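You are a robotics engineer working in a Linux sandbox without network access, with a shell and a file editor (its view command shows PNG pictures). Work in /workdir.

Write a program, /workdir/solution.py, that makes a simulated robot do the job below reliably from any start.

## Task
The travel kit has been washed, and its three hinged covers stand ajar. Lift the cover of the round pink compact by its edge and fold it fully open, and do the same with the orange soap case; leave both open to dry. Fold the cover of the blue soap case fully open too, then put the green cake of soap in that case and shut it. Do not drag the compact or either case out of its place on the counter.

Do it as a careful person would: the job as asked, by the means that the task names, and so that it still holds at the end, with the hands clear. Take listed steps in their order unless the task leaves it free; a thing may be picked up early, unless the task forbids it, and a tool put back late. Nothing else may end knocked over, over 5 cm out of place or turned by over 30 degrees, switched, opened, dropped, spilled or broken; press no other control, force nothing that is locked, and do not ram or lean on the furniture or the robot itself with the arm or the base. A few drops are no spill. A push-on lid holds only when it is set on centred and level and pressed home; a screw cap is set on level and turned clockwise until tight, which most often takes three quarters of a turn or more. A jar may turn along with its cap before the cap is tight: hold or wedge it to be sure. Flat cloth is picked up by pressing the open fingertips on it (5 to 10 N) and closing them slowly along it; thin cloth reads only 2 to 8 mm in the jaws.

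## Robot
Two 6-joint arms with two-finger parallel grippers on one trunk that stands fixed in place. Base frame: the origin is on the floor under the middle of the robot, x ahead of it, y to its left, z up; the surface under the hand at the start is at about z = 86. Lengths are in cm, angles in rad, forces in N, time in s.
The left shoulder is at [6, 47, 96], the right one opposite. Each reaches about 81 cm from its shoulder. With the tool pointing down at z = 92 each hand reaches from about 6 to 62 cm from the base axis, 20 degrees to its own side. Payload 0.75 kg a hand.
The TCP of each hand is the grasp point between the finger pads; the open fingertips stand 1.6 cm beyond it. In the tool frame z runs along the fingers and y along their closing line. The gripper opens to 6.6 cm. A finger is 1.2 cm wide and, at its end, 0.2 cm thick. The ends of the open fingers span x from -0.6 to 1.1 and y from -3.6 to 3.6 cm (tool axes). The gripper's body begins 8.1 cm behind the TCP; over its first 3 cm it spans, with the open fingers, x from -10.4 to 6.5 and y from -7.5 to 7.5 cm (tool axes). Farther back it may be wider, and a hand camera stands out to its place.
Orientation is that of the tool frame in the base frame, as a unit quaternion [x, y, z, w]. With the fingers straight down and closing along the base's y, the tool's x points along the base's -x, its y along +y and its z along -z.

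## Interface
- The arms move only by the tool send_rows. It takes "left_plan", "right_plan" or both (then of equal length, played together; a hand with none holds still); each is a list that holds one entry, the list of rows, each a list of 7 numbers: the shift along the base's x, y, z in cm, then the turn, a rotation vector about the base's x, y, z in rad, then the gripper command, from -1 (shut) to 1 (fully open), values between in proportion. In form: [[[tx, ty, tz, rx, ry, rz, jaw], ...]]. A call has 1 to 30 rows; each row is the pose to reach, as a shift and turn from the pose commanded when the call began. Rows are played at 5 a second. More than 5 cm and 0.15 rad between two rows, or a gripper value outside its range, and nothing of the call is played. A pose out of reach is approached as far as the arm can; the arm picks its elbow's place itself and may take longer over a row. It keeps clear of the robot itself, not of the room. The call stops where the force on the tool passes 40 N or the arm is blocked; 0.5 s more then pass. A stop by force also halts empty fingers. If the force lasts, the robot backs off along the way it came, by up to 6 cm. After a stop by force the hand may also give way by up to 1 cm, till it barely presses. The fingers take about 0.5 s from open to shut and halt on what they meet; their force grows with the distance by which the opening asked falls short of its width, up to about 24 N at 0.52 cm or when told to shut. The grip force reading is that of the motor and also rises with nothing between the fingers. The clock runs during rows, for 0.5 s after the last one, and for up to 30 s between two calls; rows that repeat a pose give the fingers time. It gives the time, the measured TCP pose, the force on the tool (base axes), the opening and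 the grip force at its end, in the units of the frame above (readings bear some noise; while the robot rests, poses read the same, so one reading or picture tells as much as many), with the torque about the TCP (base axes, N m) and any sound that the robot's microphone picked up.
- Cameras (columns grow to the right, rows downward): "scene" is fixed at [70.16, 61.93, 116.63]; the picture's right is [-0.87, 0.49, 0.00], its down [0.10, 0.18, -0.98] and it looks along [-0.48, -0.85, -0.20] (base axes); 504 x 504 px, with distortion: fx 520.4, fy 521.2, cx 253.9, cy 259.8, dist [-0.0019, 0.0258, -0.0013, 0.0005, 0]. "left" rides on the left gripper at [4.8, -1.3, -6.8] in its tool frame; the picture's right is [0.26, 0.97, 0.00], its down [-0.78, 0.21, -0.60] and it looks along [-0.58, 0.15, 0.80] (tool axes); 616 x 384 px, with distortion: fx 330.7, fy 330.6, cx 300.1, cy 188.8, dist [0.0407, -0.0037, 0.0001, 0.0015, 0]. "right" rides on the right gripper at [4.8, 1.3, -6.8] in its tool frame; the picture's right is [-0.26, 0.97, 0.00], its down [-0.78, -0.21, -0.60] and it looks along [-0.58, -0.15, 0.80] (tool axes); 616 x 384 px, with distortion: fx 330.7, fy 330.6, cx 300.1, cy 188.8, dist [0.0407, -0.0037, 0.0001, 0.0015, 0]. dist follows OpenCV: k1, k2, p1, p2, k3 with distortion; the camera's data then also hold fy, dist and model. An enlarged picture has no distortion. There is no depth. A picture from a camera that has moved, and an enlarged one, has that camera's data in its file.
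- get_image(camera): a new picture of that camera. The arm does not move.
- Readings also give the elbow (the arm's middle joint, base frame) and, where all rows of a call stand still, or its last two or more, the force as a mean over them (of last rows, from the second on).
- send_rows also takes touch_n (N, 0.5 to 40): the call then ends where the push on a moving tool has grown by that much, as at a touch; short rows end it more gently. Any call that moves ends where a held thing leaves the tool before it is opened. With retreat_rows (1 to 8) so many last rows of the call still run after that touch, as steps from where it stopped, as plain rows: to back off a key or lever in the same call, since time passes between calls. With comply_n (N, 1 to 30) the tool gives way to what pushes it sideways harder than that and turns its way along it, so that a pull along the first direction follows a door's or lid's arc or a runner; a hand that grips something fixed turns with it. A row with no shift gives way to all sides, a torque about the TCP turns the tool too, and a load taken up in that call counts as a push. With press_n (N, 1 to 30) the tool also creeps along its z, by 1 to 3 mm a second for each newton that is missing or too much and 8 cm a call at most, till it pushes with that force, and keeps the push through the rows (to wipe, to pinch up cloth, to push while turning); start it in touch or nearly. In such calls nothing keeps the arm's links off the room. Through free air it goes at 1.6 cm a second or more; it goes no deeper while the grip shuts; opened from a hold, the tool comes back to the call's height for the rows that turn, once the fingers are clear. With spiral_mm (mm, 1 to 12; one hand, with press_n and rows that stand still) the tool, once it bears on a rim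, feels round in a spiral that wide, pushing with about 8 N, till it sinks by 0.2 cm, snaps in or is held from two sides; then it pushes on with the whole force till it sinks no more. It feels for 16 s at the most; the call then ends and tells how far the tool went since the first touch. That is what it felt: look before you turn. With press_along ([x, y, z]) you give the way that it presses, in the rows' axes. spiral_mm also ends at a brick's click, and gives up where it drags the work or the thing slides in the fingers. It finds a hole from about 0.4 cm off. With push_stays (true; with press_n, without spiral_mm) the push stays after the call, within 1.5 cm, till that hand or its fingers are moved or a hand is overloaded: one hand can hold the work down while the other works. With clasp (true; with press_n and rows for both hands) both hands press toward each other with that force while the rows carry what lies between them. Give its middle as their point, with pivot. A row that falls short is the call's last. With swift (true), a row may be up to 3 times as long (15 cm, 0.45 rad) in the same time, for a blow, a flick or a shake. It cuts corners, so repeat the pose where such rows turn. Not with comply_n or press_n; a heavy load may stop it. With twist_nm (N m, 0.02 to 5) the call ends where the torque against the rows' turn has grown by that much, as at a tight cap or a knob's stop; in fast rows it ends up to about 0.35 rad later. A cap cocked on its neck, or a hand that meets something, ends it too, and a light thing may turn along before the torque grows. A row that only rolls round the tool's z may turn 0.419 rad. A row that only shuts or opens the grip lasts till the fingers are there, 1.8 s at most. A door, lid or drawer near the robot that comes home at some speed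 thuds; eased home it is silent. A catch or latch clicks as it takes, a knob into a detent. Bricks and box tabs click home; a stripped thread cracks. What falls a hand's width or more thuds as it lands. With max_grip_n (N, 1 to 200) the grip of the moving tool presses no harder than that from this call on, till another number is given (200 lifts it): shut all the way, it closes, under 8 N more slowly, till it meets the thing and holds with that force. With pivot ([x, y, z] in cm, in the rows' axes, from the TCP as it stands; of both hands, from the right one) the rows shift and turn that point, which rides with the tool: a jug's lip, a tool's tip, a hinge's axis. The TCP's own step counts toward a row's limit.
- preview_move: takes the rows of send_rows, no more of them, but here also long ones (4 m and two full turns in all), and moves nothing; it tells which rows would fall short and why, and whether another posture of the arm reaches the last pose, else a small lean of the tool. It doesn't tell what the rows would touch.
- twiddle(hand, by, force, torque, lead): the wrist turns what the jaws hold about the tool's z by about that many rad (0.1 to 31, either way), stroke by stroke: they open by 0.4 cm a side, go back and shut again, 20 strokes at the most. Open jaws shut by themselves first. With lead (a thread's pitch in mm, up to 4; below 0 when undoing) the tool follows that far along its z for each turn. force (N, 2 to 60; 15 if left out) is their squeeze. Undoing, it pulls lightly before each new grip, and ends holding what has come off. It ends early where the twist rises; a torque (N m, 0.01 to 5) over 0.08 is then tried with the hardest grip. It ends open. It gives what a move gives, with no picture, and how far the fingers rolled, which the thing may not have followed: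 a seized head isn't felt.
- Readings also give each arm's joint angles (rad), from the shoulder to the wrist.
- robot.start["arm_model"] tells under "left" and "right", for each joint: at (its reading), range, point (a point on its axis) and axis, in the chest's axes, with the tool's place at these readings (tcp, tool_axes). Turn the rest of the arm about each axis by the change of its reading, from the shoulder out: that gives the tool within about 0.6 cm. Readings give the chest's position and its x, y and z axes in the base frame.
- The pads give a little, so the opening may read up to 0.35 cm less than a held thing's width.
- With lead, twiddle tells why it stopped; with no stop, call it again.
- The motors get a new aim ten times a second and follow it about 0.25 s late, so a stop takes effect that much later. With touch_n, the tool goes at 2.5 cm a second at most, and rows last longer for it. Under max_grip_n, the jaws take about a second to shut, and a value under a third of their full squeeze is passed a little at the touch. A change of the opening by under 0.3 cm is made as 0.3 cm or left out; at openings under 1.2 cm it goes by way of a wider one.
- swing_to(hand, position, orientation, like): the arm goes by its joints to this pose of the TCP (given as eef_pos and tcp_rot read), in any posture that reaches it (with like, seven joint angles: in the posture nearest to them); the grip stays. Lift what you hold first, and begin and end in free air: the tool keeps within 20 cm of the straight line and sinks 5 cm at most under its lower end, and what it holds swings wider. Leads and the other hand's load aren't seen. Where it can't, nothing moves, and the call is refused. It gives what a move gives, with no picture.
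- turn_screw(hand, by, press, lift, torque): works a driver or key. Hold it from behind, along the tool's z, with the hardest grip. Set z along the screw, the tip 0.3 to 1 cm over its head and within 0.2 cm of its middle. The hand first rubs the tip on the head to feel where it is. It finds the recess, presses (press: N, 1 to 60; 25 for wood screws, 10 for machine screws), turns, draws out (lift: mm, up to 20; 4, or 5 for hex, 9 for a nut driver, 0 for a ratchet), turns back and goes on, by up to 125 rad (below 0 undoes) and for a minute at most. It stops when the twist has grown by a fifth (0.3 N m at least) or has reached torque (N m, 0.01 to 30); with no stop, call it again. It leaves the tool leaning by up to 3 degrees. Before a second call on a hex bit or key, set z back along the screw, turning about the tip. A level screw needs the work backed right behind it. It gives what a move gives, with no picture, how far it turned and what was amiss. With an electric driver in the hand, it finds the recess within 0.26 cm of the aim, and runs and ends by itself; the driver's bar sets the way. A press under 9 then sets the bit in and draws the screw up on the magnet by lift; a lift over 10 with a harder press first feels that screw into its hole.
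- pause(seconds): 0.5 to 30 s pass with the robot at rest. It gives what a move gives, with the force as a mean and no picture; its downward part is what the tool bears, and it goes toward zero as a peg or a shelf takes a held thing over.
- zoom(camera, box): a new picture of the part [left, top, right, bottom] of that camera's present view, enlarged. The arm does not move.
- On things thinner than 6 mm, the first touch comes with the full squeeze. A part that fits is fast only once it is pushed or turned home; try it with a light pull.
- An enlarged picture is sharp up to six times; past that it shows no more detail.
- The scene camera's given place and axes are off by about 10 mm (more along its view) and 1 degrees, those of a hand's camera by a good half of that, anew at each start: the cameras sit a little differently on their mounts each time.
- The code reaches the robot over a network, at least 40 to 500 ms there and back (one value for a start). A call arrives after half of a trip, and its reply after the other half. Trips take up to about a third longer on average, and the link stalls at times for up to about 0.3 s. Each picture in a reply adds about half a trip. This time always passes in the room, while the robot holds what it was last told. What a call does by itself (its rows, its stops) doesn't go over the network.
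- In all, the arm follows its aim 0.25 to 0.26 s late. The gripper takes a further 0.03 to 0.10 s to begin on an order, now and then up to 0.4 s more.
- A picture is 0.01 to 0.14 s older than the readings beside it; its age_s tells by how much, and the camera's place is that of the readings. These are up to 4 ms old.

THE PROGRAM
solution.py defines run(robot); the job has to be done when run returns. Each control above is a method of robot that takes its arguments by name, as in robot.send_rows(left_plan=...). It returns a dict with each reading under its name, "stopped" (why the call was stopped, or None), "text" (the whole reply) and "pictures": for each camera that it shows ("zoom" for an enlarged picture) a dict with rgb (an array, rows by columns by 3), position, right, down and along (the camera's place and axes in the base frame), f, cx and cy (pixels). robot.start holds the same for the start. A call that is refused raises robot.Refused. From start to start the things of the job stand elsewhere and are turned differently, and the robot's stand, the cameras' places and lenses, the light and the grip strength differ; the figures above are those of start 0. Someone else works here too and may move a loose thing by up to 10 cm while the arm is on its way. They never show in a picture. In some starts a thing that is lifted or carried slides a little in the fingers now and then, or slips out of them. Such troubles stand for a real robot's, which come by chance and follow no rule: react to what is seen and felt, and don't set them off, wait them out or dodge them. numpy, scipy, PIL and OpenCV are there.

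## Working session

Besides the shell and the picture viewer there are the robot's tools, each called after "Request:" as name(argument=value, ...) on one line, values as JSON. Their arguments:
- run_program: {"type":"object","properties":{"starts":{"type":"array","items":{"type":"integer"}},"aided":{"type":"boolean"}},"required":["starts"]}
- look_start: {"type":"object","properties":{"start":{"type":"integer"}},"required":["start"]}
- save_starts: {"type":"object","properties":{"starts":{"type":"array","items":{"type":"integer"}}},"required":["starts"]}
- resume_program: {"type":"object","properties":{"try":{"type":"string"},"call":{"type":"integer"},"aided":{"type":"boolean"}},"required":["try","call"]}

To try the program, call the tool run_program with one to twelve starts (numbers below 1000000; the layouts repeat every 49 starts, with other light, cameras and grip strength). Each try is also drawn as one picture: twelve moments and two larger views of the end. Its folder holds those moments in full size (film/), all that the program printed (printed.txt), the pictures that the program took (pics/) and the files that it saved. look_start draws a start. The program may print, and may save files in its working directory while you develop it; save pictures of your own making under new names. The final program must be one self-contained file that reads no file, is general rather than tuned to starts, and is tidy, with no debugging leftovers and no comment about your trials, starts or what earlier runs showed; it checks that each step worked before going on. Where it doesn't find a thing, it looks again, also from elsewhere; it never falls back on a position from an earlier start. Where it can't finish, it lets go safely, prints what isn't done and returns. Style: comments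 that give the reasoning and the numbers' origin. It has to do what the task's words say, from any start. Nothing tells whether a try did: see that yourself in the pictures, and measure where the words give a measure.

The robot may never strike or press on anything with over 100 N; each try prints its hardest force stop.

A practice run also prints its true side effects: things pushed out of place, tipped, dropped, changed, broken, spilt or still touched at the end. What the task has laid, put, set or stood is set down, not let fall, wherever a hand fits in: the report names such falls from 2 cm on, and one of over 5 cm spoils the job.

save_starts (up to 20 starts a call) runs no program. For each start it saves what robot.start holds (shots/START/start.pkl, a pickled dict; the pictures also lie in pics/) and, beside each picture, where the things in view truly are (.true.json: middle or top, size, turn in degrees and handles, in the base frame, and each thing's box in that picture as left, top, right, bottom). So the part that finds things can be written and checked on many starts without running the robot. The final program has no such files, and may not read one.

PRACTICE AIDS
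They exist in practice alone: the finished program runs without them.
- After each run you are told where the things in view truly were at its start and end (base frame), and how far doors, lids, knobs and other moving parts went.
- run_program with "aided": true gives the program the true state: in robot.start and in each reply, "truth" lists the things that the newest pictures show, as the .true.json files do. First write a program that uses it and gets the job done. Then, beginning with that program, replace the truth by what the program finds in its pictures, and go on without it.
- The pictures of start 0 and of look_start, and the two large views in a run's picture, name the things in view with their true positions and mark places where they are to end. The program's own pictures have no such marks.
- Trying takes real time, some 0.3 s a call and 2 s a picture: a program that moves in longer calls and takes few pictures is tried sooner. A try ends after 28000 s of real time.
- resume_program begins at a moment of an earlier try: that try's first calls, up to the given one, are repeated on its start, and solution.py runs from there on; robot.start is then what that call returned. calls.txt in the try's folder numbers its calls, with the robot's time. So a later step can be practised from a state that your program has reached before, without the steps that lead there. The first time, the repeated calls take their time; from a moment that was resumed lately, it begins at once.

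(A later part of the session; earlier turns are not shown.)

Request:
run_program(starts=[250,257,263,270,279,286])

```text
start 250: the program ran to its end; ended at 381 s after 188 calls; force stops 0; side effects: none; picture: runs/050_start250/film.png
truly, at the start (base frame, cm): compact lid middle [46.5, -13.6, 90.0], turned to 50.0 degrees (shut 0.0, open 125.0); soap case lid middle [47.9, 2.5, 91.5], turned to 29.8 degrees (shut 0.0, open 130.0); soap case lid middle [35.7, 19.4, 91.5], turned to 29.8 degrees (shut 0.0, open 130.0); cake of soap middle [25.5, 0.4, 87.3], turned 110.0 degrees; soap case middle [47.2, 2.5, 87.6], turned -91.0 degrees; soap case middle [35.0, 19.4, 87.6], turned -90.0 degrees; folded glasses middle [51.9, -60.6, 88.1], turned -85.0 degrees; silver bangle middle [52.9, -76.6, 86.6], turned 0.0 degrees; press stud middle [51.6, 21.5, 86.7], turned -96.0 degrees; press stud middle [51.5, 24.2, 86.7], turned -100.0 degrees; press stud middle [54.1, 21.6, 86.7], turned -91.0 degrees; press stud middle [51.8, 26.8, 86.7], turned -88.0 degrees; stud tray middle [53.9, 23.0, 86.7], turned -90.0 degrees; press stud middle [54.1, 24.4, 86.7], turned -100.0 degrees; powder compact middle [45.0, -13.6, 86.5], turned -90.0 degrees; press stud middle [54.2, 26.9, 86.7], turned -99.0 degrees
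truly, at the end (base frame, cm): compact lid middle [50.7, -13.5, 89.8], turned to 125.0 degrees (shut 0.0, open 125.0); soap case lid middle [47.5, 2.8, 89.8], turned to -0.0 degrees (shut 0.0, open 130.0); soap case lid middle [40.8, 19.6, 91.6], turned to 130.0 degrees (shut 0.0, open 130.0); cake of soap middle [47.6, 3.0, 87.7], turned 87.0 degrees; soap case middle [47.6, 2.8, 87.6], turned -94.0 degrees; thread spool middle [50.9, 44.0, 88.6], turned 0.0 degrees; measuring jug middle [54.9, -38.6, 93.2], turned -60.0 degrees; tailor chalk middle [49.9, 35.9, 86.3], turned 20.0 degrees; folded glasses middle [51.9, -60.6, 88.1], turned -85.0 degrees; soap case middle [34.8, 19.6, 87.6], turned -90.0 degrees; leather tab middle [51.9, 60.0, 86.2], turned -86.0 degrees; press stud middle [51.8, 26.8, 86.7], turned -88.0 degrees; press stud middle [51.5, 24.2, 86.7], turned -100.0 degrees; press stud middle [54.2, 26.9, 86.7], turned -99.0 degrees; press stud middle [54.1, 24.4, 86.7], turned -100.0 degrees; press stud middle [51.6, 21.5, 86.7], turned -96.0 degrees
truly, parts that move: compact lid turns from 0 (shut) to 125 (open) degrees: 50 at the start, 49.9 to 125 on the way, 125 at the end; soap case lid turns from 0 (shut) to 130 (open) degrees: 29.8 at the start, 29.8 to 29.8 on the way, 29.8 at the end; soap case lid turns from 0 (shut) to 130 (open) degrees: 29.8 at the start, 29.8 to 60.1 on the way, 60.1 at the end; cleaner start button slides from 0 (shut) to 3 (open) mm: -0 at the start, -0 to -0 on the way, -0 at the end; platform top drawer slides from 0 (shut) to 346 (open) mm: 0 at the start, 0 to 0 on the way, 0 at the end; peg jaw turns from 0 (shut) to 22 (open) degrees: -0 at the start, -0 to -0 on the way, -0 at the end; soap case lid turns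 from 0 (shut) to 130 (open) degrees: 29.8 at the start, 29.8 to 29.8 on the way, 29.8 at the end; soap case lid turns from 0 (shut) to 130 (open) degrees: 29.8 at the start, 29.8 to 29.8 on the way, 29.8 at the end

start 257: the program ran to its end; ended at 418 s after 190 calls; force stops 0; side effects: none; picture: runs/050_start257/film.png
truly, at the start (base frame, cm): compact lid middle [51.5, -16.4, 90.0], turned to 50.0 degrees (shut 0.0, open 125.0); soap case lid middle [52.7, 1.6, 91.5], turned to 29.8 degrees (shut 0.0, open 130.0); soap case lid middle [40.7, 16.6, 91.5], turned to 29.8 degrees (shut 0.0, open 130.0); cake of soap middle [36.6, -3.8, 87.3], turned 135.0 degrees; soap case middle [52.3, 1.0, 87.6], turned -35.0 degrees; soap case middle [40.0, 16.6, 87.6], turned -90.0 degrees; folded glasses middle [56.9, -63.4, 88.1], turned -85.0 degrees; silver bangle middle [57.9, -79.4, 86.6], turned 0.0 degrees; press stud middle [56.6, 16.5, 86.7], turned -96.0 degrees; press stud middle [56.5, 19.2, 86.7], turned -100.0 degrees; press stud middle [56.8, 21.8, 86.7], turned -88.0 degrees; press stud middle [59.1, 16.6, 86.7], turned -91.0 degrees; stud tray middle [58.9, 18.0, 86.7], turned -90.0 degrees; press stud middle [59.1, 19.4, 86.7], turned -100.0 degrees; press stud middle [59.2, 21.9, 86.7], turned -99.0 degrees; tailor chalk middle [54.9, 30.9, 86.3], turned 20.0 degrees
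truly, at the end (base frame, cm): compact lid middle [55.8, -16.5, 89.8], turned to 125.0 degrees (shut 0.0, open 125.0); soap case lid middle [52.1, 1.8, 89.8], turned to -0.0 degrees (shut 0.0, open 130.0); soap case lid middle [45.5, 17.0, 91.6], turned to 130.0 degrees (shut 0.0, open 130.0); cake of soap middle [52.3, 2.0, 87.7], turned 141.0 degrees; soap case middle [52.1, 1.9, 87.6], turned -40.0 degrees; thimble middle [53.9, 45.0, 87.1], turned 0.0 degrees; thread spool middle [55.9, 39.0, 88.6], turned 0.0 degrees; measuring jug middle [59.9, -41.4, 93.2], turned -60.0 degrees; leather tab middle [56.9, 55.0, 86.2], turned -86.0 degrees; folded glasses middle [56.9, -63.4, 88.1], turned -85.0 degrees; soap case middle [39.5, 16.9, 87.6], turned -90.0 degrees; tailor chalk middle [54.9, 30.9, 86.3], turned 20.0 degrees
truly, parts that move: compact lid turns from 0 (shut) to 125 (open) degrees: 50 at the start, 49.9 to 125 on the way, 125 at the end; soap case lid turns from 0 (shut) to 130 (open) degrees: 29.8 at the start, 29.8 to 59 on the way, 59 at the end; soap case lid turns from 0 (shut) to 130 (open) degrees: 29.8 at the start, 29.8 to 29.8 on the way, 29.8 at the end; platform top drawer slides from 0 (shut) to 346 (open) mm: 0 at the start, 0 to 0 on the way, 0 at the end; peg jaw turns from 0 (shut) to 22 (open) degrees: -0 at the start, -0 to -0 on the way, -0 at the end; press lever turns from 0 (shut) to 38 (open) degrees: -0 at the start, -0 to -0 on the way, -0 at the end; platform third drawer slides from 0 (shut) to 346 (open) mm: 0 at the start, 0 to 0 on the way, 0 at the end; soap case lid turns from 0 (shut) to 130 (open) degrees: 29.8 at the start, 29.8 to 29.8 on the way, 29.8 at the end

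start 263: the program ran to its end; ended at 428 s after 190 calls; force stops 0; side effects: none; picture: runs/050_start263/film.png
truly, at the start (base frame, cm): compact lid middle [54.1, 0.0, 90.0], turned to 50.0 degrees (shut 0.0, open 125.0); soap case lid middle [58.4, 12.6, 91.5], turned to 29.8 degrees (shut 0.0, open 130.0); soap case lid middle [43.3, 33.0, 91.5], turned to 29.8 degrees (shut 0.0, open 130.0); cake of soap middle [37.7, 3.3, 87.3], turned 65.0 degrees; soap case middle [58.9, 13.1, 87.6], turned 138.0 degrees; soap case middle [42.6, 33.0, 87.6], turned -90.0 degrees; silver bangle middle [60.5, -63.0, 86.6], turned 0.0 degrees; folded glasses middle [59.5, -47.0, 88.1], turned -85.0 degrees; press stud middle [51.6, 41.5, 86.7], turned -96.0 degrees; soaking bowl middle [56.9, -85.0, 90.0], turned -90.0 degrees; press stud middle [51.5, 44.2, 86.7], turned -100.0 degrees; press stud middle [54.1, 41.6, 86.7], turned -91.0 degrees; cleaner start button middle [67.3, -70.0, 88.6], slid to -0.0 (shut 0.0, open 0.3); stud tray middle [53.9, 43.0, 86.7], turned -90.0 degrees; press stud middle [54.1, 44.4, 86.7], turned -100.0 degrees; press lever middle [67.7, 34.0, 114.3], turned to -0.0 degrees (shut 0.0, open 38.0)
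truly, at the end (base frame, cm): compact lid middle [58.2, 0.4, 89.8], turned to 125.0 degrees (shut 0.0, open 125.0); soap case lid middle [57.9, 13.3, 89.8], turned to -0.0 degrees (shut 0.0, open 130.0); soap case lid middle [48.4, 33.1, 91.6], turned to 130.0 degrees (shut 0.0, open 130.0); cake of soap middle [57.7, 13.5, 87.7], turned 147.0 degrees; soap case middle [57.9, 13.3, 87.6], turned 145.0 degrees; soap case middle [42.4, 33.1, 87.6], turned -90.0 degrees; press stud middle [51.6, 41.5, 86.7], turned -96.0 degrees; stud tray middle [53.9, 43.0, 86.7], turned -90.0 degrees; press stud middle [54.1, 41.6, 86.7], turned -91.0 degrees; folded glasses middle [59.5, -47.0, 88.1], turned -85.0 degrees; press lever middle [67.7, 34.0, 114.3], turned to -0.0 degrees (shut 0.0, open 38.0)
truly, parts that move: compact lid turns from 0 (shut) to 125 (open) degrees: 50 at the start, 49.9 to 125 on the way, 125 at the end; soap case lid turns from 0 (shut) to 130 (open) degrees: 29.8 at the start, 29.8 to 29.8 on the way, 29.8 at the end; soap case lid turns from 0 (shut) to 130 (open) degrees: 29.8 at the start, 29.8 to 29.8 on the way, 29.8 at the end; cleaner start button slides from 0 (shut) to 3 (open) mm: -0 at the start, -0 to -0 on the way, -0 at the end; press lever turns from 0 (shut) to 38 (open) degrees: -0 at the start, -0 to -0 on the way, -0 at the end; platform top drawer slides from 0 (shut) to 346 (open) mm: 0 at the start, 0 to 0 on the way, 0 at the end; peg jaw turns from 0 (shut) to 22 (open) degrees: -0 at the start, -0 to -0 on the way, -0 at the end; peg jaw turns from 0 (shut) to 22 (open) degrees: -0 at the start, -0 to -0 on the way, -0 at the end

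start 270: the program ran to its end; ended at 411 s after 201 calls; force stops 0; side effects: none; picture: runs/050_start270/film.png
truly, at the start (base frame, cm): compact lid middle [46.5, -14.0, 90.0], turned to 50.0 degrees (shut 0.0, open 125.0); soap case lid middle [56.1, 0.8, 91.5], turned to 29.8 degrees (shut 0.0, open 130.0); soap case lid middle [35.7, 19.0, 91.5], turned to 29.8 degrees (shut 0.0, open 130.0); cake of soap middle [38.4, -1.1, 87.3], turned 120.0 degrees; soap case middle [56.4, 1.4, 87.6], turned 153.0 degrees; soap case middle [35.0, 19.0, 87.6], turned -90.0 degrees; folded glasses middle [51.9, -61.0, 88.1], turned -85.0 degrees; silver bangle middle [52.9, -77.0, 86.6], turned 0.0 degrees; stud tray middle [53.9, 33.0, 86.7], turned -90.0 degrees; press lever middle [67.7, 24.0, 114.3], turned to -0.0 degrees (shut 0.0, open 38.0); soaking bowl middle [56.9, -95.0, 90.0], turned -90.0 degrees; cleaner start button middle [67.3, -80.0, 88.6], slid to -0.0 (shut 0.0, open 0.3); powder compact middle [45.0, -14.0, 86.5], turned -90.0 degrees; measuring jug middle [54.9, -39.1, 93.2], turned -60.0 degrees; tailor chalk middle [49.9, 45.9, 86.3], turned 20.0 degrees; ultrasonic cleaner middle [75.4, -73.0, 91.7], turned -90.0 degrees
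truly, at the end (base frame, cm): compact lid middle [50.7, -13.5, 89.8], turned to 125.0 degrees (shut 0.0, open 125.0); soap case lid middle [56.0, 1.2, 89.8], turned to -0.0 degrees (shut 0.0, open 130.0); soap case lid middle [40.9, 19.2, 91.6], turned to 130.0 degrees (shut 0.0, open 130.0); cake of soap middle [55.8, 0.8, 87.7], turned 159.0 degrees; soap case middle [56.0, 1.2, 87.6], turned 157.0 degrees; thread spool middle [50.9, 54.0, 88.6], turned 0.0 degrees; measuring jug middle [54.9, -39.1, 93.2], turned -60.0 degrees; thimble middle [48.9, 60.0, 87.1], turned 0.0 degrees; folded glasses middle [51.9, -61.0, 88.1], turned -85.0 degrees; soap case middle [34.9, 19.2, 87.6], turned -90.0 degrees; stud tray middle [53.9, 33.0, 86.7], turned -90.0 degrees; thread spool middle [58.9, 55.0, 88.6], turned 0.0 degrees; bobbin middle [58.9, 48.0, 86.6], turned 0.0 degrees; leather tab middle [51.9, 70.0, 86.2], turned -86.0 degrees
truly, parts that move: compact lid turns from 0 (shut) to 125 (open) degrees: 50 at the start, 49.9 to 125 on the way, 125 at the end; soap case lid turns from 0 (shut) to 130 (open) degrees: 29.8 at the start, 29.8 to 29.8 on the way, 29.8 at the end; soap case lid turns from 0 (shut) to 130 (open) degrees: 29.8 at the start, 29.8 to 29.8 on the way, 29.8 at the end; press lever turns from 0 (shut) to 38 (open) degrees: -0 at the start, -0 to -0 on the way, -0 at the end; cleaner start button slides from 0 (shut) to 3 (open) mm: -0 at the start, -0 to -0 on the way, -0 at the end; platform top drawer slides from 0 (shut) to 346 (open) mm: 0 at the start, 0 to 0 on the way, 0 at the end; platform third drawer slides from 0 (shut) to 346 (open) mm: 0 at the start, 0 to 0 on the way, 0 at the end; peg jaw turns from 0 (shut) to 22 (open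) degrees: -0 at the start, -0 to -0 on the way, -0 at the end

start 279: the program ran to its end; ended at 448 s after 204 calls; force stops 1, the hardest at 40 N; side effects: none; picture: runs/050_start279/film.png
truly, at the start (base frame, cm): compact lid middle [46.5, -4.9, 90.0], turned to 50.0 degrees (shut 0.0, open 125.0); soap case lid middle [54.7, 16.0, 91.5], turned to 29.8 degrees (shut 0.0, open 130.0); soap case lid middle [35.7, 28.1, 91.5], turned to 29.8 degrees (shut 0.0, open 130.0); cake of soap middle [33.9, 0.1, 87.3], turned -117.0 degrees; soap case middle [54.8, 15.3, 87.6], turned 5.0 degrees; silver bangle middle [52.9, -67.9, 86.6], turned 0.0 degrees; folded glasses middle [51.9, -51.9, 88.1], turned -85.0 degrees; soap case middle [35.0, 28.1, 87.6], turned -90.0 degrees; press stud middle [51.6, 26.5, 86.7], turned -96.0 degrees; press stud middle [51.5, 29.2, 86.7], turned -100.0 degrees; press stud middle [51.8, 31.8, 86.7], turned -88.0 degrees; press stud middle [54.1, 26.6, 86.7], turned -91.0 degrees; stud tray middle [53.9, 28.0, 86.7], turned -90.0 degrees; press stud middle [54.1, 29.4, 86.7], turned -100.0 degrees; press stud middle [54.2, 31.9, 86.7], turned -99.0 degrees; press lever middle [67.7, 19.0, 114.3], turned to -0.0 degrees (shut 0.0, open 38.0)
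truly, at the end (base frame, cm): compact lid middle [50.8, -4.7, 89.8], turned to 125.0 degrees (shut 0.0, open 125.0); soap case lid middle [54.8, 15.4, 89.8], turned to -0.0 degrees (shut 0.0, open 130.0); soap case lid middle [41.0, 27.8, 91.6], turned to 130.0 degrees (shut 0.0, open 130.0); cake of soap middle [54.7, 15.8, 87.7], turned 5.0 degrees; soap case middle [54.8, 15.5, 87.6], turned 3.0 degrees; soap case middle [35.0, 27.9, 87.6], turned -91.0 degrees; folded glasses middle [51.9, -51.9, 88.1], turned -85.0 degrees; measuring jug middle [54.9, -30.0, 93.2], turned -60.0 degrees; press stud middle [51.8, 31.8, 86.7], turned -88.0 degrees; press stud middle [51.5, 29.2, 86.7], turned -100.0 degrees; press stud middle [54.2, 31.9, 86.7], turned -99.0 degrees; press stud middle [51.6, 26.5, 86.7], turned -96.0 degrees; press stud middle [54.1, 29.4, 86.7], turned -100.0 degrees; stud tray middle [53.9, 28.0, 86.7], turned -90.0 degrees; silver bangle middle [52.9, -67.9, 86.6], turned 0.0 degrees; press stud middle [54.1, 26.6, 86.7], turned -91.0 degrees
truly, parts that move: compact lid turns from 0 (shut) to 125 (open) degrees: 50 at the start, 49.9 to 125 on the way, 125 at the end; soap case lid turns from 0 (shut) to 130 (open) degrees: 29.8 at the start, 29.8 to 29.8 on the way, 29.8 at the end; soap case lid turns from 0 (shut) to 130 (open) degrees: 29.8 at the start, 29.8 to 29.8 on the way, 29.8 at the end; press lever turns from 0 (shut) to 38 (open) degrees: -0 at the start, -0 to -0 on the way, -0 at the end; cleaner start button slides from 0 (shut) to 3 (open) mm: -0 at the start, -0 to -0 on the way, -0 at the end; dispenser lever turns from 0 (shut) to 25 (open) degrees: -0 at the start, -0 to -0 on the way, -0 at the end; platform top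 drawer slides from 0 (shut) to 346 (open) mm: 0 at the start, 0 to 0 on the way, 0 at the end; soap case lid turns from 0 (shut) to 130 (open) degrees: 29.8 at the start, 29.8 to 29.8 on the way, 29.8 at the end

start 286: the program ran to its end; ended at 437 s after 186 calls; force stops 0; side effects: none; picture: runs/050_start286/film.png
truly, at the start (base frame, cm): compact lid middle [42.9, -20.0, 90.0], turned to 50.0 degrees (shut 0.0, open 125.0); soap case lid middle [46.2, -3.1, 91.5], turned to 29.8 degrees (shut 0.0, open 130.0); soap case lid middle [32.1, 13.0, 91.5], turned to 29.8 degrees (shut 0.0, open 130.0); cake of soap middle [28.7, -12.2, 87.3], turned -55.0 degrees; soap case middle [46.6, -3.7, 87.6], turned 33.0 degrees; soap case middle [31.4, 13.0, 87.6], turned -90.0 degrees; powder compact middle [41.4, -20.0, 86.5], turned -90.0 degrees; measuring jug middle [51.3, -45.0, 93.2], turned -60.0 degrees; dosing cup middle [61.3, -29.0, 89.0], turned 0.0 degrees; press stud middle [56.6, 21.5, 86.7], turned -96.0 degrees; press stud middle [56.5, 24.2, 86.7], turned -100.0 degrees; press stud middle [59.1, 21.6, 86.7], turned -91.0 degrees; press stud middle [56.8, 26.8, 86.7], turned -88.0 degrees; stud tray middle [58.9, 23.0, 86.7], turned -90.0 degrees; press stud middle [59.1, 24.4, 86.7], turned -100.0 degrees; press stud middle [59.2, 26.9, 86.7], turned -99.0 degrees
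truly, at the end (base frame, cm): compact lid middle [47.1, -19.8, 89.8], turned to 124.9 degrees (shut 0.0, open 125.0); soap case lid middle [46.5, -3.9, 89.8], turned to -0.0 degrees (shut 0.0, open 130.0); soap case lid middle [37.4, 13.0, 91.6], turned to 130.0 degrees (shut 0.0, open 130.0); cake of soap middle [46.5, -4.0, 87.7], turned -150.0 degrees; soap case middle [46.5, -3.9, 87.6], turned 32.0 degrees; measuring jug middle [51.3, -45.0, 93.2], turned -60.0 degrees; folded glasses middle [48.3, -67.0, 88.1], turned -85.0 degrees; powder compact middle [41.3, -19.9, 86.5], turned -88.0 degrees; soap case middle [31.4, 13.0, 87.6], turned -90.0 degrees
truly, parts that move: compact lid turns from 0 (shut) to 125 (open) degrees: 50 at the start, 49.9 to 125 on the way, 124.9 at the end; soap case lid turns from 0 (shut) to 130 (open) degrees: 29.8 at the start, 29.8 to 29.8 on the way, 29.8 at the end; soap case lid turns from 0 (shut) to 130 (open) degrees: 29.8 at the start, 29.8 to 130 on the way, 130 at the end; platform top drawer slides from 0 (shut) to 346 (open) mm: 0 at the start, 0 to 0 on the way, 0 at the end; platform third drawer slides from 0 (shut) to 346 (open) mm: 0 at the start, 0 to 0 on the way, 0 at the end; soap case lid turns from 0 (shut) to 130 (open) degrees: 52.9 at the start, 52.9 to 55.8 on the way, 55.8 at the end; soap case lid turns from 0 (shut) to 130 (open) degrees: 60.1 at the start, 60.1 to 60.1 on the way, 60.1 at the end; soap case lid turns from 0 (shut) to 130 (open) degrees: 71.4 at the start, 71.4 to 71.4 on the way, 71.4 at the end
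```

```bash
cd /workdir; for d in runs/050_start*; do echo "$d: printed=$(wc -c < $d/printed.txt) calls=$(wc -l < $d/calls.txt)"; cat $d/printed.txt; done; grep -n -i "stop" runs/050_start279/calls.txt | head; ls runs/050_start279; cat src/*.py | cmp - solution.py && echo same
```

```text
runs/050_start250: printed=0 calls=188
runs/050_start257: printed=0 calls=190
runs/050_start263: printed=0 calls=190
runs/050_start270: printed=0 calls=201
runs/050_start279: printed=0 calls=204
runs/050_start286: printed=0 calls=186
calls.txt
film
film.png
pics
printed.txt
solution.py
same
```

View /workdir/runs/050_start279/film.png

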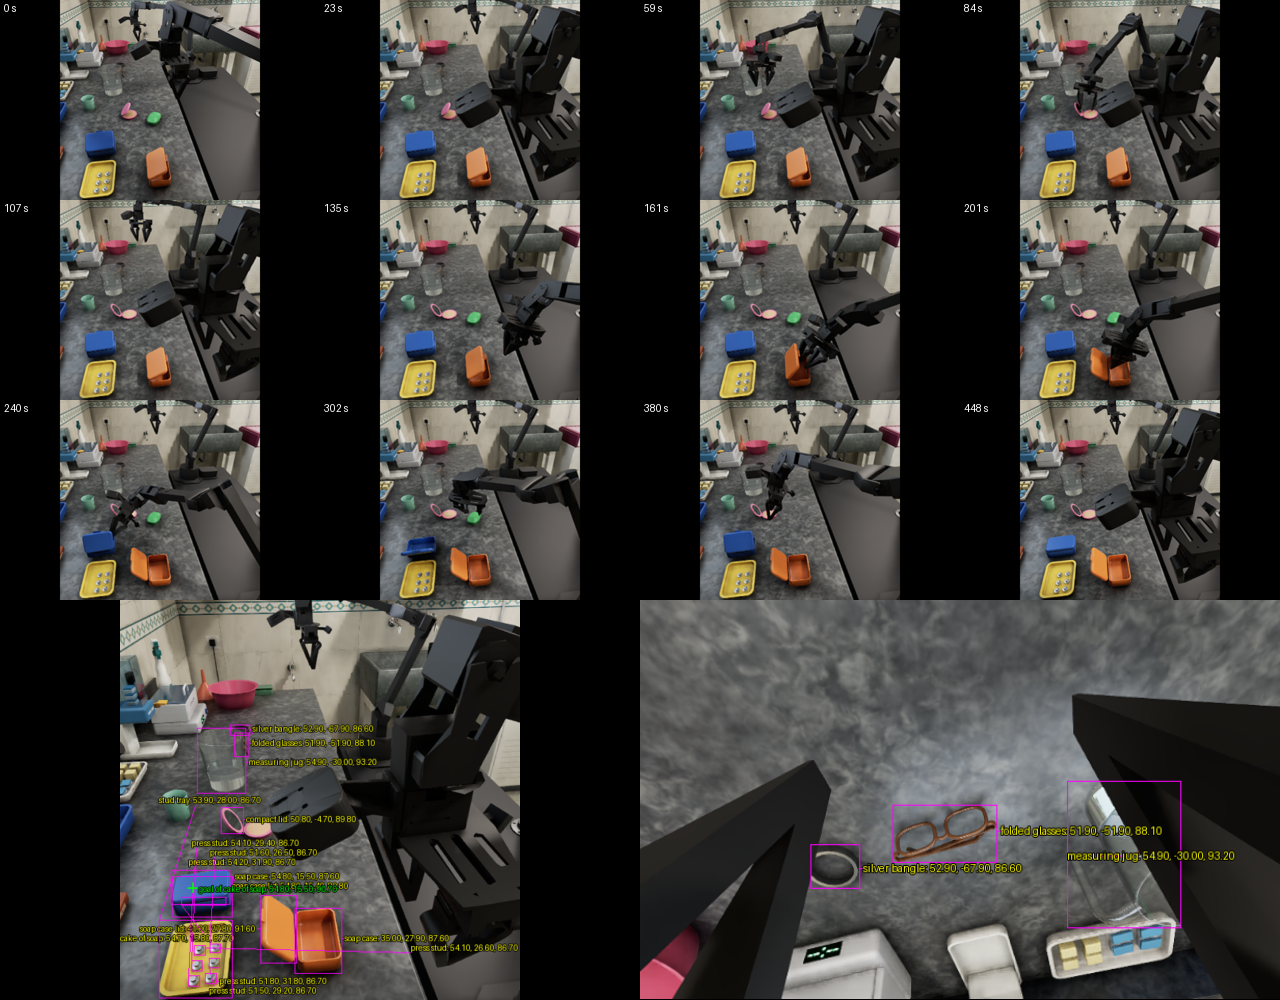

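```bash
cd /workdir && head -5 runs/050_start279/calls.txt | cut -c1-200; sed -n 85,204p runs/050_start279/calls.txt | cut -c1-70 | paste - - - | column -t -s$'\t' | head -45
```

```text
1 0.9 s swing_to
2 4.4 s send_rows
3 5.5 s swing_to
4 8.6 s send_rows
5 11.2 s send_rowsbash: column: command not found
```

```bash
cd /workdir && cat src/50_arm.py
```

```text
# ---------------------------------------------------------------- moving an arm

SAFE_ROOM = 3.0  # clearance wanted on the way; the hand's place is known to about half a centimetre
STRETCHED = CRANK + 0.8  # an elbow angle under which friction alone can read as 40 N
STOP_SAG = np.array([0, 0.6, 0.55, 0, 0, 0]) * DEG  # how far the joints sink below their command after a stop
COMPLIANCE = np.repeat([0.115, 0.27], 3) * DEG / 100  # of the joints, in rad for each N cm, from force readings


class Blocked(Exception):
    """A move was refused, or stopped before its end."""


def joint_lag(q):
    """Where friction and weight leave each joint (rad off its command) after it has moved
    backward (first row) and forward (second row). Fitted to readings; it grows with the lever (cm)."""
    forearm = FOREARM * np.sin(q[1] + q[2])
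    hand = forward("right", np.r_[0, q[1:]])[1][0, 2]
    reach, lever = UPPER_ARM * np.sin(q[1] + CRANK) + forearm + 4 * hand, forearm + 6 * hand
    return np.array([[0.15, 0.056 * reach, 0.03 * lever - 0.1, 0.1, 0.11 + 0.29 * hand, 0.1],
                     [-0.2, 0.008 * reach, 0.012 * lever - 0.48, -0.1, -0.14, -0.2]]) * DEG


def between(postures, step=0.1, parts=None):
    """Postures along the way through these: at most `step` rad apart, or so many for each leg."""
    return np.vstack([np.linspace(a, b, (parts or int(np.abs(b - a).max() / step) + 1) + 1)[1:]
                      for a, b in zip(postures, postures[1:])])


class Arm:
    """Moves one arm along paths of joint readings, commanding ahead by each joint's lag."""

    def __init__(self, robot, world, side):
        self.robot, self.world, self.side = robot, world, side
        self.clicked = False  # whether a catch was heard
        self.read(robot.start)
        self.opening = FULL_GAP  # as commanded
        self.command = self.aim = self.q
        self.forwards = np.zeros(6, int)  # the way that each joint last moved
        self.extra_lag = np.zeros((2, 6))
        self.in_step = False  # whether self.command is what the robot holds
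        # High in front of the own shoulder, out of the other arm's way.
        self.parked = inverse(side, shoulder(side) + [22, 0, 19], about_y(np.pi))

    def read(self, reply):
        self.reply = reply
        self.clicked |= "heard: click" in reply.get("text", "")
        self.q = np.delete(reply[self.side + "_joint angles"], 2)  # the third reading is a dummy
        self.gap = reply[self.side + "_finger_gap"]

    def call(self, control, **arguments):
        try:
            self.read(getattr(self.robot, control)(**arguments))
        except self.robot.Refused as refusal:
            self.aim = self.q
            raise Blocked(refusal) from refusal

    def pose(self, q=None):
        return self.world.tool_pose(self.side, self.q if q is None else q)

    def joints(self, place, tool):
        return self.world.joints(self.side, place, tool)

    def leaning(self, place, tool, force):
        """The joint aims at which the hand, borne at this pose, presses down with this force."""
        q = self.joints(place, tool)
        levers = np.array([self.pose(q + nudge)[0][2] - place[2] for nudge in np.eye(6) * 1e-4]) / 1e-4
        return q - COMPLIANCE * levers * force

    def room(self, postures, opening=FULL_GAP, but=()):
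        """The least clearances of the hand and forearm: from the things, from clutter and from the
        counter. The fingers are let 2 cm nearer to the counter than the hand's body."""
        points, lowest = [], np.inf
        for q in postures:
            place, tool = self.pose(q)
            forearm = about_z(SIDES[self.side] * q[0]) @ about_y(q[1] + q[2])
            points += [hand_points(opening) @ tool.T + place, FOREARM_END @ forearm.T + place - WRIST_TO_TCP * tool[:, 2]]
            lowest = min(lowest, points[-2][-len(HAND_BODY):, 2].min(), points[-2][:, 2].min() + 2)
        return np.r_[self.world.clearance(np.vstack(points), but), lowest - COUNTER - 0.5]

    def send(self, steps, **options):
        """Play (joint command, opening) steps. The robot takes rows relative to its last command."""
        stops = 0
        while steps:
            commands = [self.command] + [q for q, _ in steps]
            steps = [(q, opening) for last, (goal, opening) in zip(commands, steps)
                     for q in np.linspace(last, goal, self.rows_between(last, goal, 4.5) + 1)[1:]]
            place, tool = forward(self.side, self.command)
            rows = []
            for q, opening in steps[:18]:  # 18 rows turn the tool by well under half a turn
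                to_place, to_tool = forward(self.side, q)
                rows.append([*(to_place - place), *turn_vector(to_tool @ tool.T), 2 * opening / FULL_GAP - 1])
            self.call("send_rows", **{self.side + "_plan": [np.array(rows).tolist()]}, **options)
            if not self.reply["stopped"]:
                (self.command, self.opening), steps = steps[len(rows) - 1], steps[len(rows):]
                continue
            self.command, self.in_step, stops = self.q - STOP_SAG, False, stops + 1
            row = re.search(r"row (\d+).*passed its limit", self.reply["stopped"])
            if not row or self.q[2] > STRETCHED or stops > 6:
                self.aim = self.q
                raise Blocked(self.reply["stopped"])
            steps = steps[int(row[1]) - 1:]  # only friction: the move goes on

    def rows_between(self, q0, q1, pace):
        """Rows needed at `pace` cm a row; a row may turn the tool by 0.15 rad at most."""
        place0, tool0 = forward(self.side, q0)
        place1, tool1 = forward(self.side, q0 + (q1 - q0) / 100)
        return max(1, int(np.ceil(max(100 * np.linalg.norm(place1 - place0) / pace, np.abs(q1 - q0).max() / 0.15,
                                      100 * np.linalg.norm(turn_vector(tool1 @ tool0.T)) / 0.11))))

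    def follow(self, path, pace=3.0, hold=1, touching=False, openings=None, **options):
        """Go through these postures. If openings are given, the fingers take each before its move."""
        steps, opening = [(self.command, self.opening)], self.opening
        for k, goal in enumerate(path):
            if openings and openings[k] != opening:
                opening = openings[k]
                steps.append((steps[-1][0], opening))
            count = max(self.rows_between(self.aim, goal, pace), self.rows_between(goal, self.aim, pace))
            self.forwards = np.where(np.abs(goal - self.aim) > 0.03 * DEG, goal > self.aim, self.forwards).astype(int)
            steps += [(aim - (joint_lag(aim) + self.extra_lag)[self.forwards, range(6)], opening)
                      for aim in np.linspace(self.aim, goal, count + 1)[1:]]
            self.aim = goal
        self.send(steps[1:] + steps[-1:] * hold, **options)
        if not touching:  # each move ends about 1 mm off by chance, so the lag is learnt slowly
            self.extra_lag[self.forwards, range(6)] += 0.15 * np.clip(self.q - self.aim, -0.4 * DEG, 0.4 * DEG)

    def line(self, place, tool, pace=1.5, **options):
        """Move the TCP straight to a pose."""
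        start, start_tool = self.pose(self.aim)
        swing = turn_vector(tool @ start_tool.T)
        count = int(max(np.linalg.norm(place - start) / 1.5, np.linalg.norm(swing) / 0.1)) + 1
        path = [self.joints(start + share * (place - start), turn(share * swing) @ start_tool)
                for share in np.arange(1, count + 1) / count]
        if joint_margin(np.array(path)) < -0.12:
            raise Blocked("a straight move leaves the arm's reach")
        self.follow(path, pace=pace, **options)

    def settle(self, tolerance=0.25):
        """Correct what is left between the aim and the readings."""
        goal = self.aim
        for _ in range(2):
            if np.linalg.norm(forward(self.side, self.q)[0] - forward(self.side, goal)[0]) < tolerance:
                break
            self.aim = self.q
            self.follow([goal])

    def set_opening(self, opening, **options):
        if opening != self.opening or options:
            self.send([(self.command, opening)] * 3, **options)

    def withdraw(self, opening):
        """Let go of whatever the fingers hold or bear on, and back off along them."""
        self.set_opening(opening, max_grip_n=200)
        place, tool = self.pose(self.aim)
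        self.follow([self.joints(place - step * tool[:, 2] + 0.2 * UP, tool) for step in (1.5, 3, 4.5)], pace=1.5)

    def get_in_step(self):
        """Only a swing gives the robot an absolute command; a short one upward is harmless."""
        q = np.clip(self.q - [0, 0.05, 0, 0, 0, 0], JOINT_LOW - 0.1, JOINT_HIGH + 0.05)
        place, tool = forward(self.side, q)
        self.call("swing_to", hand=self.side, position=place.tolist(), like=np.insert(q, 2, 0).tolist(),
                  orientation=Rotation.from_matrix(tool).as_quat().tolist())
        self.command, self.aim, self.in_step = q, self.q, not self.reply["stopped"]

    def retreats(self, q):
        """Postures ever farther back from this one: along the fingers and up, then with the shoulder
        and elbow drawn in."""
        place, tool = self.pose(q)
        for back, up in ((0, 0), (3, 0), (3, 3), (0, 5)):
            near = self.joints(place - back * tool[:, 2] + up * UP, tool)
            yield near if joint_margin(near) > 0 and np.abs(near - q).max() < 0.8 else q
        for share, lift in ((0.3, 0), (0.3, 0.2), (0.6, 0), (0.6, 0.3), (1, 0), (1, 0.3)):
            yield q + (share * (self.parked - q) - [0, lift, 0, 0, 0, 0]) * [0, 1, 1, 0, 0, 0]

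    def route(self, start, goal, opening):
        """The shortest of some ways between two postures that has as much room as its ends, or else
        the one with most room. Room from the things counts most, for theirs is measured exactly."""
        wanted = np.clip(self.room([start, goal], opening) - 0.2, 0.2, SAFE_ROOM)
        routes = []
        for corners in zip(self.retreats(start), self.retreats(goal)):
            route = [start, *corners, goal] if routes else [start, goal]
            lacking = np.maximum(wanted - self.room(between(route, 0.04), opening), 0)
            routes.append(([3, 1, 1] @ (lacking / np.maximum(wanted, 1)) ** 2, route))
            if not lacking.any():
                break
        return min(routes, key=lambda entry: entry[0])[1]

    def travel(self, goal, pace=3.0):
        if not self.in_step:
            self.get_in_step()
        self.follow(between(self.route(self.aim, goal, self.opening), 0.4), pace=pace, hold=2)

    def look(self):
        picture = self.robot.get_image(camera=self.side)["pictures"][self.side]
        view = View(picture, self.side, FULL_GAP if self.opening == FULL_GAP else self.gap)
        self.world.set_camera(view)
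        return view

    def viewpoint(self, target, distance, tool, up=0.08):
        """The posture for seeing `target` between the open fingers, `up` rad over the picture's middle."""
        offset, mount = camera_mount(self.side)
        return self.joints(target - tool @ (offset + distance * unit(mount @ [0, -up, 1])), tool)

    def overhead(self, target, distance, swing=0.0):
        """A posture for seeing a spot from above, from the shoulder's side turned by `swing`."""
        heading = np.arctan2(*(target - shoulder(self.side))[1::-1]) + swing
        for lean in np.array([-8, 0, 8, 16, 24, 32]) * DEG:
            q = self.viewpoint(target, distance, about_z(heading) @ about_y(np.pi - lean))
            if joint_margin(q) > 0 and q[2] > STRETCHED - 0.1 and min(self.room([q])) > 1:
                return q
        return None

    def views_of(self, spots):
        """Pictures from above of those (place, distance, swing) that the arm can get to see."""
        views = []
        for spot in spots:
            q = self.overhead(*spot)
            if q is not None:
                self.travel(q)
                self.set_opening(FULL_GAP)
                views.append(self.look())
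        return views

    def lookout(self, thing, near, opening):
        """A posture for a close picture of a thing, with its cost. Best is one that differs little
        from the posture `near`, so that the arm errs alike in both, and from where the hand has a
        free way to it with this opening."""
        tool, target = self.pose(near)[1], thing.frame()[0] + 3.5 * UP
        upright = unit(np.cross(tool[:, 2], -UP) + 1e-6 * tool[:, 1])
        there = np.minimum(self.room([near], opening), SAFE_ROOM)
        found = [(1.0, self.overhead(target, 27))]
        for distance, steeper in product((21, 25, 30), (0, 0.3, 0.6, 0.9, -0.3)):
            q = self.viewpoint(target, distance, turn(steeper * upright) @ tool, up=0.17)
            # Seen from under 35 degrees, a thing stands before clutter that may be of its colour.
            steep = unit(self.world.camera_pose(self.side, q)[0] - target)[2] > np.sin(35 * DEG)
            if steep and joint_margin(q) > 0 and np.abs(q - near).max() < 1.5 and q[2] > STRETCHED - 0.15:
                room = np.minimum(self.room([q]), self.room(between([q, near], 0.06), opening))
                if min(room - np.minimum(there, 1.5)) > -0.3:
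                    found.append((shortfall(min(room - there) + SAFE_ROOM, SAFE_ROOM) + 0.02 * len(found), q))
                if min(room - there) > -0.2:
                    break
        return min((f for f in found if f[1] is not None), key=lambda f: f[0], default=(np.inf, None))

    def park(self):
        self.travel(self.parked)
```

```bash
cd /workdir && cat src/40_world.py; cat topt.py; cat ts7.py
```

```text
# ---------------------------------------------------------------- what is known
# The hands are not where their readings say. One Kalman filter therefore estimates, from all
# pictures, the things' poses together with each arm's errors: six joint offsets, the shift (3)
# and tilt (2) of its foot, and the shift (3) and turn (3) of its camera on the mount.

ARM_SPREAD = np.r_[np.array([0.8, 1, 1, 2.5, 2.5, 2.5]) * DEG, [0.4] * 3, [0.5 * DEG] * 2, [0.6] * 3, [0.5 * DEG] * 3]
# What that model leaves unexplained in one picture: shift, turn, cover angle.
VIEW_NOISE = np.diag(np.r_[[0.08] * 3, [0.4 * DEG] * 3, 0.7 * DEG] ** 2)
NEW_SPREAD = np.array([2.0, 2.0, 15 * DEG, 15 * DEG])  # of a pose that was only guessed
POSE_PARTS = [0, 1, 5, 6]  # where a pose's four numbers stand among those of a Fit
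FAIR_FIT, GOOD_FIT = 0.52, 0.66  # right fits mostly reach 0.7; a base that fits without its cover, up to 0.6

# The counter is bare round the kit and in front of it. Clutter begins this far behind and beside
# the kit's outer things, and is this tall: a jug and cups on the right, spools on the left.
TALL_CLUTTER = 14.5
CLUTTER = [("compact", (3.5, -18), TALL_CLUTTER), ("compact", (16, -5.5), 6), ("orange", (5, 18), 6)]
# A row of machines stands along the wall. Their low feet begin 6 cm before it, and a lever rises
# from HEADROOM to overhang the counter by 12.5 cm.
BACK_ROW, HEADROOM = 73.0, 24.0
TRUNK_RADIUS = 6.0


class World:
    def __init__(self):
        self.compact, self.soap = Thing("the pink compact", Compact, PINK), Thing("the soap", Soap, GREEN)
        self.orange, self.blue = Thing("the orange case", Case, ORANGE), Thing("the blue case", Case, BLUE)
        self.things = [self.compact, self.orange, self.blue, self.soap]
        self.state = np.zeros(50)
        self.spread = np.diag(np.r_[ARM_SPREAD, ARM_SPREAD, np.tile(NEW_SPREAD, 4)] ** 2)
        self.slot = {"left": slice(0, 17), "right": slice(17, 34)}
        self.slot.update({thing: slice(34 + 4 * k, 38 + 4 * k) for k, thing in enumerate(self.things)})

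    def tool_pose(self, side, q, errors=None):
        """The true pose of the TCP at these joint readings."""
        errors = self.state[self.slot[side]] if errors is None else errors
        place, tool = forward(side, q + errors[:6])
        tilt = turn([*errors[9:11], 0])
        return tilt @ (place - shoulder(side)) + shoulder(side) + errors[6:9], tilt @ tool

    def joints(self, side, place, tool):
        """The joint readings at which the TCP truly has this pose."""
        errors = self.state[self.slot[side]]
        tilt = turn([*errors[9:11], 0])
        place = (place - shoulder(side) - errors[6:9]) @ tilt + shoulder(side)
        return inverse(side, place, tilt.T @ tool) - errors[:6]

    def clearance(self, points, but=()):
        """The least distance of these points from the things (but those named), and that from the
        parts of the counter that hold clutter. Glass and dark levers do not show well in pictures,
        so the hand stays out of those parts altogether."""
        x, height = points[:, 0], points[:, 2] - COUNTER
        if any(thing.pose is None for thing in self.things):
            return np.full(2, height.min() - TALL_CLUTTER)
        distances = []
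        for neighbour, (back, aside), tall in CLUTTER:
            corner = getattr(self, neighbour).pose[:2] + [back, aside]
            middle = (corner[0] + 50, corner[1] + np.sign(aside) * 50, COUNTER)
            distances.append(slab_distance(points, middle, (50, 50, tall), 5))
        distances += [np.maximum(BACK_ROW - 6 - x, height - 4.5), BACK_ROW - x,
                      np.maximum(BACK_ROW - 12.5 - x, (HEADROOM - height - 0.55 * (x - BACK_ROW)) * 0.88),
                      np.hypot(x, points[:, 1]) - TRUNK_RADIUS]
        return np.array([min(thing.distance(points).min() for thing in self.things if thing not in but), np.min(distances)])

    def blue_open(self):
        return self.blue.supposed_at(np.r_[self.blue.pose[:3], Case.full_open])

    def free_angle(self, thing):
        """How far a cover can open and still leave the blue case's cover room to swing."""
        origin, heading = self.blue.frame()
        sweep = np.vstack([part for angle in np.linspace(0, Case.full_open, 27) for part in self.blue.solids(angle)[1:]])
        sweep = np.vstack([sweep, between(sweep, parts=4)]) @ heading.T + origin
        origin, heading = thing.frame()
        for angle in np.arange(thing.shape.full_open, 90 * DEG, -5 * DEG):
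            # A stroke that ends short of the hinge's stop ends less exactly, and needs more room.
            if from_cover(thing.shape, (sweep - origin) @ heading, angle).min() > (0.4 if angle == thing.shape.full_open else 1.1):
                break
        return angle

    def camera_pose(self, side, q, errors=None):
        errors = self.state[self.slot[side]] if errors is None else errors
        place, tool = self.tool_pose(side, q, errors)
        offset, mount = camera_mount(side)
        return place + tool @ (offset + errors[11:14]), tool @ turn(errors[14:]) @ mount

    def set_camera(self, view):
        """Give a view its best known camera pose, and mask its fingers."""
        view.place, view.axes = self.camera_pose(view.side, view.joints)
        place, tool = self.tool_pose(view.side, view.joints)
        view.free[:] = 1
        view.hide([finger @ tool.T + place for finger in both_fingers(finger_points(np.array([0, 6.0]), 2), view.gap)])

    def update(self, effect, noise, change, gained):
        """Take in a fit that had `effect @ spread @ effect.T + noise` as its prior."""
        prior = np.linalg.inv(effect @ self.spread @ effect.T + noise)
        gain = self.spread @ effect.T @ prior
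        self.state += gain @ change
        self.spread -= gain @ (np.linalg.inv(prior) - np.linalg.inv(prior + gained)) @ gain.T
        for thing in self.things:
            if thing.pose is not None:
                thing.pose = self.state[self.slot[thing]].copy()

    def learn_mount(self, view):
        """Calibrate a camera on its fingers, before any thing was measured with it."""
        effect = np.eye(len(self.state))[self.slot[view.side]][11:]
        noise = np.diag(np.r_[[0.05] * 3, [0.2 * DEG] * 3] ** 2)
        error, gained, quality = fit_fingers(view, effect @ self.spread @ effect.T + noise)
        if quality > 0.7:
            self.update(effect, noise, error - effect @ self.state, gained)
        return quality > 0.7

    def reset(self, thing, pose, spread=NEW_SPREAD):
        """Forget all about a thing but this rough pose."""
        slot = self.slot[thing]
        thing.pose = self.state[slot] = np.array(pose, float)
        self.spread[slot, :] = self.spread[:, slot] = 0
        self.spread[slot, slot] = np.diag(spread ** 2)

    def loosen(self, thing, spread):
        """Allow for a thing having moved by about this much."""
        self.spread[self.slot[thing], self.slot[thing]] += np.diag(spread ** 2)

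    def arm_effect(self, view, origin):
        """How each of the arm's errors makes a thing at `origin` appear shifted and turned."""
        effect = np.zeros((7, len(self.state)))
        slot = self.slot[view.side]
        for k, nudge in enumerate(np.eye(17) * 1e-4):
            place, frame = self.camera_pose(view.side, view.joints, self.state[slot] + nudge)
            back = view.axes @ frame.T
            effect[:6, slot.start + k] = np.r_[back @ (origin - place) + view.place - origin, turn_vector(back)] / 1e-4
        return effect

    def track(self, view, thing, least_quality=FAIR_FIT, least_seen=0.5):
        """Refine a thing's pose if the view shows it where it was believed to be."""
        origin, heading = thing.frame()
        effect = self.arm_effect(view, origin)
        effect[POSE_PARTS, self.slot[thing]] = np.eye(4)
        spread = effect @ self.spread @ effect.T + VIEW_NOISE
        fit = Fit(view, thing, origin, heading, thing.pose[3], spread)
        # 30 is far out for a chi-square of seven numbers: the thing has moved, or this is not it.
        if fit.quality < least_quality or fit.seen < least_seen or fit.change @ np.linalg.solve(spread, fit.change) > 30:
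            return None
        self.update(effect, VIEW_NOISE, fit.change, fit.gained)
        self.set_camera(view)
        return fit

    def fit_free(self, view, thing, pose, spread):
        """Fit a thing near a supposed pose without learning from it. Gives the fit and the pose."""
        origin, heading = thing.frame(pose)
        effect = self.arm_effect(view, origin)
        own = np.zeros((7, 4))
        own[POSE_PARTS, range(4)] = spread
        whole = effect @ self.spread @ effect.T + VIEW_NOISE + own @ own.T
        fit = Fit(view, thing, origin, heading, pose[3], whole)
        scaled = np.linalg.solve(whole, fit.change)
        pose = pose + spread * (own.T @ scaled)
        if fit.change @ scaled > 30 or not thing.shape.least_open - 8 * DEG < pose[3] < thing.shape.full_open + 8 * DEG:
            fit.quality = 0.0
        return fit, pose

    def candidates(self, view, thing, anywhere):
        """Fits of a thing with their poses: near its last place, and anywhere in the view if asked."""
        angles = np.arange(thing.shape.least_open, thing.shape.full_open + 0.1, 16 * DEG)
        guesses = [np.r_[thing.pose[:3], angle] for angle in angles] if thing.pose is not None else []
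        guesses += guess_poses(view, thing, angles) if anywhere else []
        found = [self.fit_free(view, thing, pose, NEW_SPREAD) for pose in guesses]
        return [(fit, pose) for fit, pose in found if fit.seen > 0.5 and pose[0] < BACK_ROW - 7]

    def find(self, views, thing):
        """Search views for a thing. Each candidate is tried in all of them. One view alone can
        mistake which way a cover faces, or take clutter of a like colour for the thing, so it is
        only searched near the thing's last place, and has to fit well. So has the soap, for on its
        edge it has much the same outline."""
        for view in views:
            self.set_camera(view)
        found = sorted((c for view in views for c in self.candidates(view, thing, len(views) > 1)),
                       key=lambda c: -c[0].quality)
        tried = []
        for fit, pose in found:
            if fit.quality < FAIR_FIT or len(tried) == 8:
                break
            if any(np.all(np.abs(np.r_[pose[:2] - other[:2], wrap(pose[2:] - other[2:])]) < NEW_SPREAD)
                   for *_, other in tried):
                continue
            fits = [self.fit_free(view, thing, pose, NEW_SPREAD / 2)[0] for view in views]
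            tried.append((sum(f.length * f.seen * (f.quality - 0.45) for f in fits if f.seen > 0.5), fit.quality, pose))
        score, quality, pose = max(tried, key=lambda t: t[0], default=(0, 0, None))
        if score <= 0 or (quality < GOOD_FIT and (len(views) == 1 or thing is self.soap)):
            return False
        self.reset(thing, pose)
        tracked = False
        for view in views:
            self.set_camera(view)
            tracked |= self.track(view, thing) is not None
        return tracked

    def soap_in_case(self, view):
        """Whether the soap lies down in the blue case: seen from above, it then fills a third to a half
        of the case's mouth, and none of it shows over the rim."""
        origin, heading = self.blue.frame()
        green = view.mask(GREEN)
        mouth, wider = [view.region(solid @ heading.T + origin) for solid in (ring(3.6, 5.2, 1.4, 3.2), slab(4.4, 6, 2, 3.2, 5))]
        return green[mouth].sum() > 0.15 * mouth.sum() > 3 * green[wider & ~mouth].sum()

    def green_patch(self, views):
        """For soap that does not lie flat: roughly where it is and the way across it, from the view
        that shows most green round its last place. Gives None if none shows a fair part of it."""
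        near = disc(12, 3, 3) + self.soap.frame()[0]
        patches = [(np.argwhere(view.mask(GREEN) & view.region(near))[::9, ::-1], view) for view in views]
        patch, view = max(patches, key=lambda entry: len(entry[0]), default=([], None))
        if len(patch) < 60:  # the whole soap covers 2000 to 4000 pixels
            return None
        points = np.array([view.ground(pixel, COUNTER + 3) for pixel in patch])
        return points.mean(0), np.r_[np.linalg.eigh(np.cov(points[:, :2].T))[1][:, 0], 0]
"""topt.py layout angle : all feasible blue strokes"""
from troom import *
for s,a in zip(sys.argv[1::2],sys.argv[2::2]):
    J,W=setup(int(s));W.compact.pose[3]=125*DEG;W.orange.pose[3]=W.free_angle(W.orange);W.blue.pose[3]=float(a)*DEG
    print('L',s,a,'blue',W.blue.pose[:2],round(W.blue.pose[2]/DEG),'orange',W.orange.pose[:2],'compact',W.compact.pose[:2],'soap',W.soap.pose[:2])
    rows=options(J,W.blue,opening_choices(W.blue,Case.full_open));g={}
    for r in rows:
        if r[0]>-0.5: g.setdefault((r[2],r[3][0],r[3][1],'+-'[r[3][1]*r[3][2]<0]),[]).append('b%d:%.1f/e%.2f'%(r[3][3],min(r[4]),r[1]))
    for k,v in g.items(): print('  ',*k,' '.join(v))
from taudit import *
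part=int(sys.argv[1]);keep=[]
fam=list(product((-1.3,-0.9,-0.5),(4.0,4.3,4.6),(1.3,1.6),(2.2,2.5,2.8)))
for hx,r,b0,db in fam[part::2]:
    s=Stroke((hx,4.8,3.2),(-r,5,0),(b0,round(b0+db,2)),(1,1),180,None)
    for b in range(89,132,7):
        a=audit(s,1,b,66)
        if a['slit']>0.4 and a['end']>130 and a['tip']>0.4 and a['ent']>0.38 and a['pen']>-0.04 and a['ub']>0.35 and a['rail']>0.8: keep.append((s,b,a))
print(len(keep))
pickle.dump([(tuple(s),b,a) for s,b,a in keep],open('/tmp/k7_%d.pkl'%part,'wb'))
```

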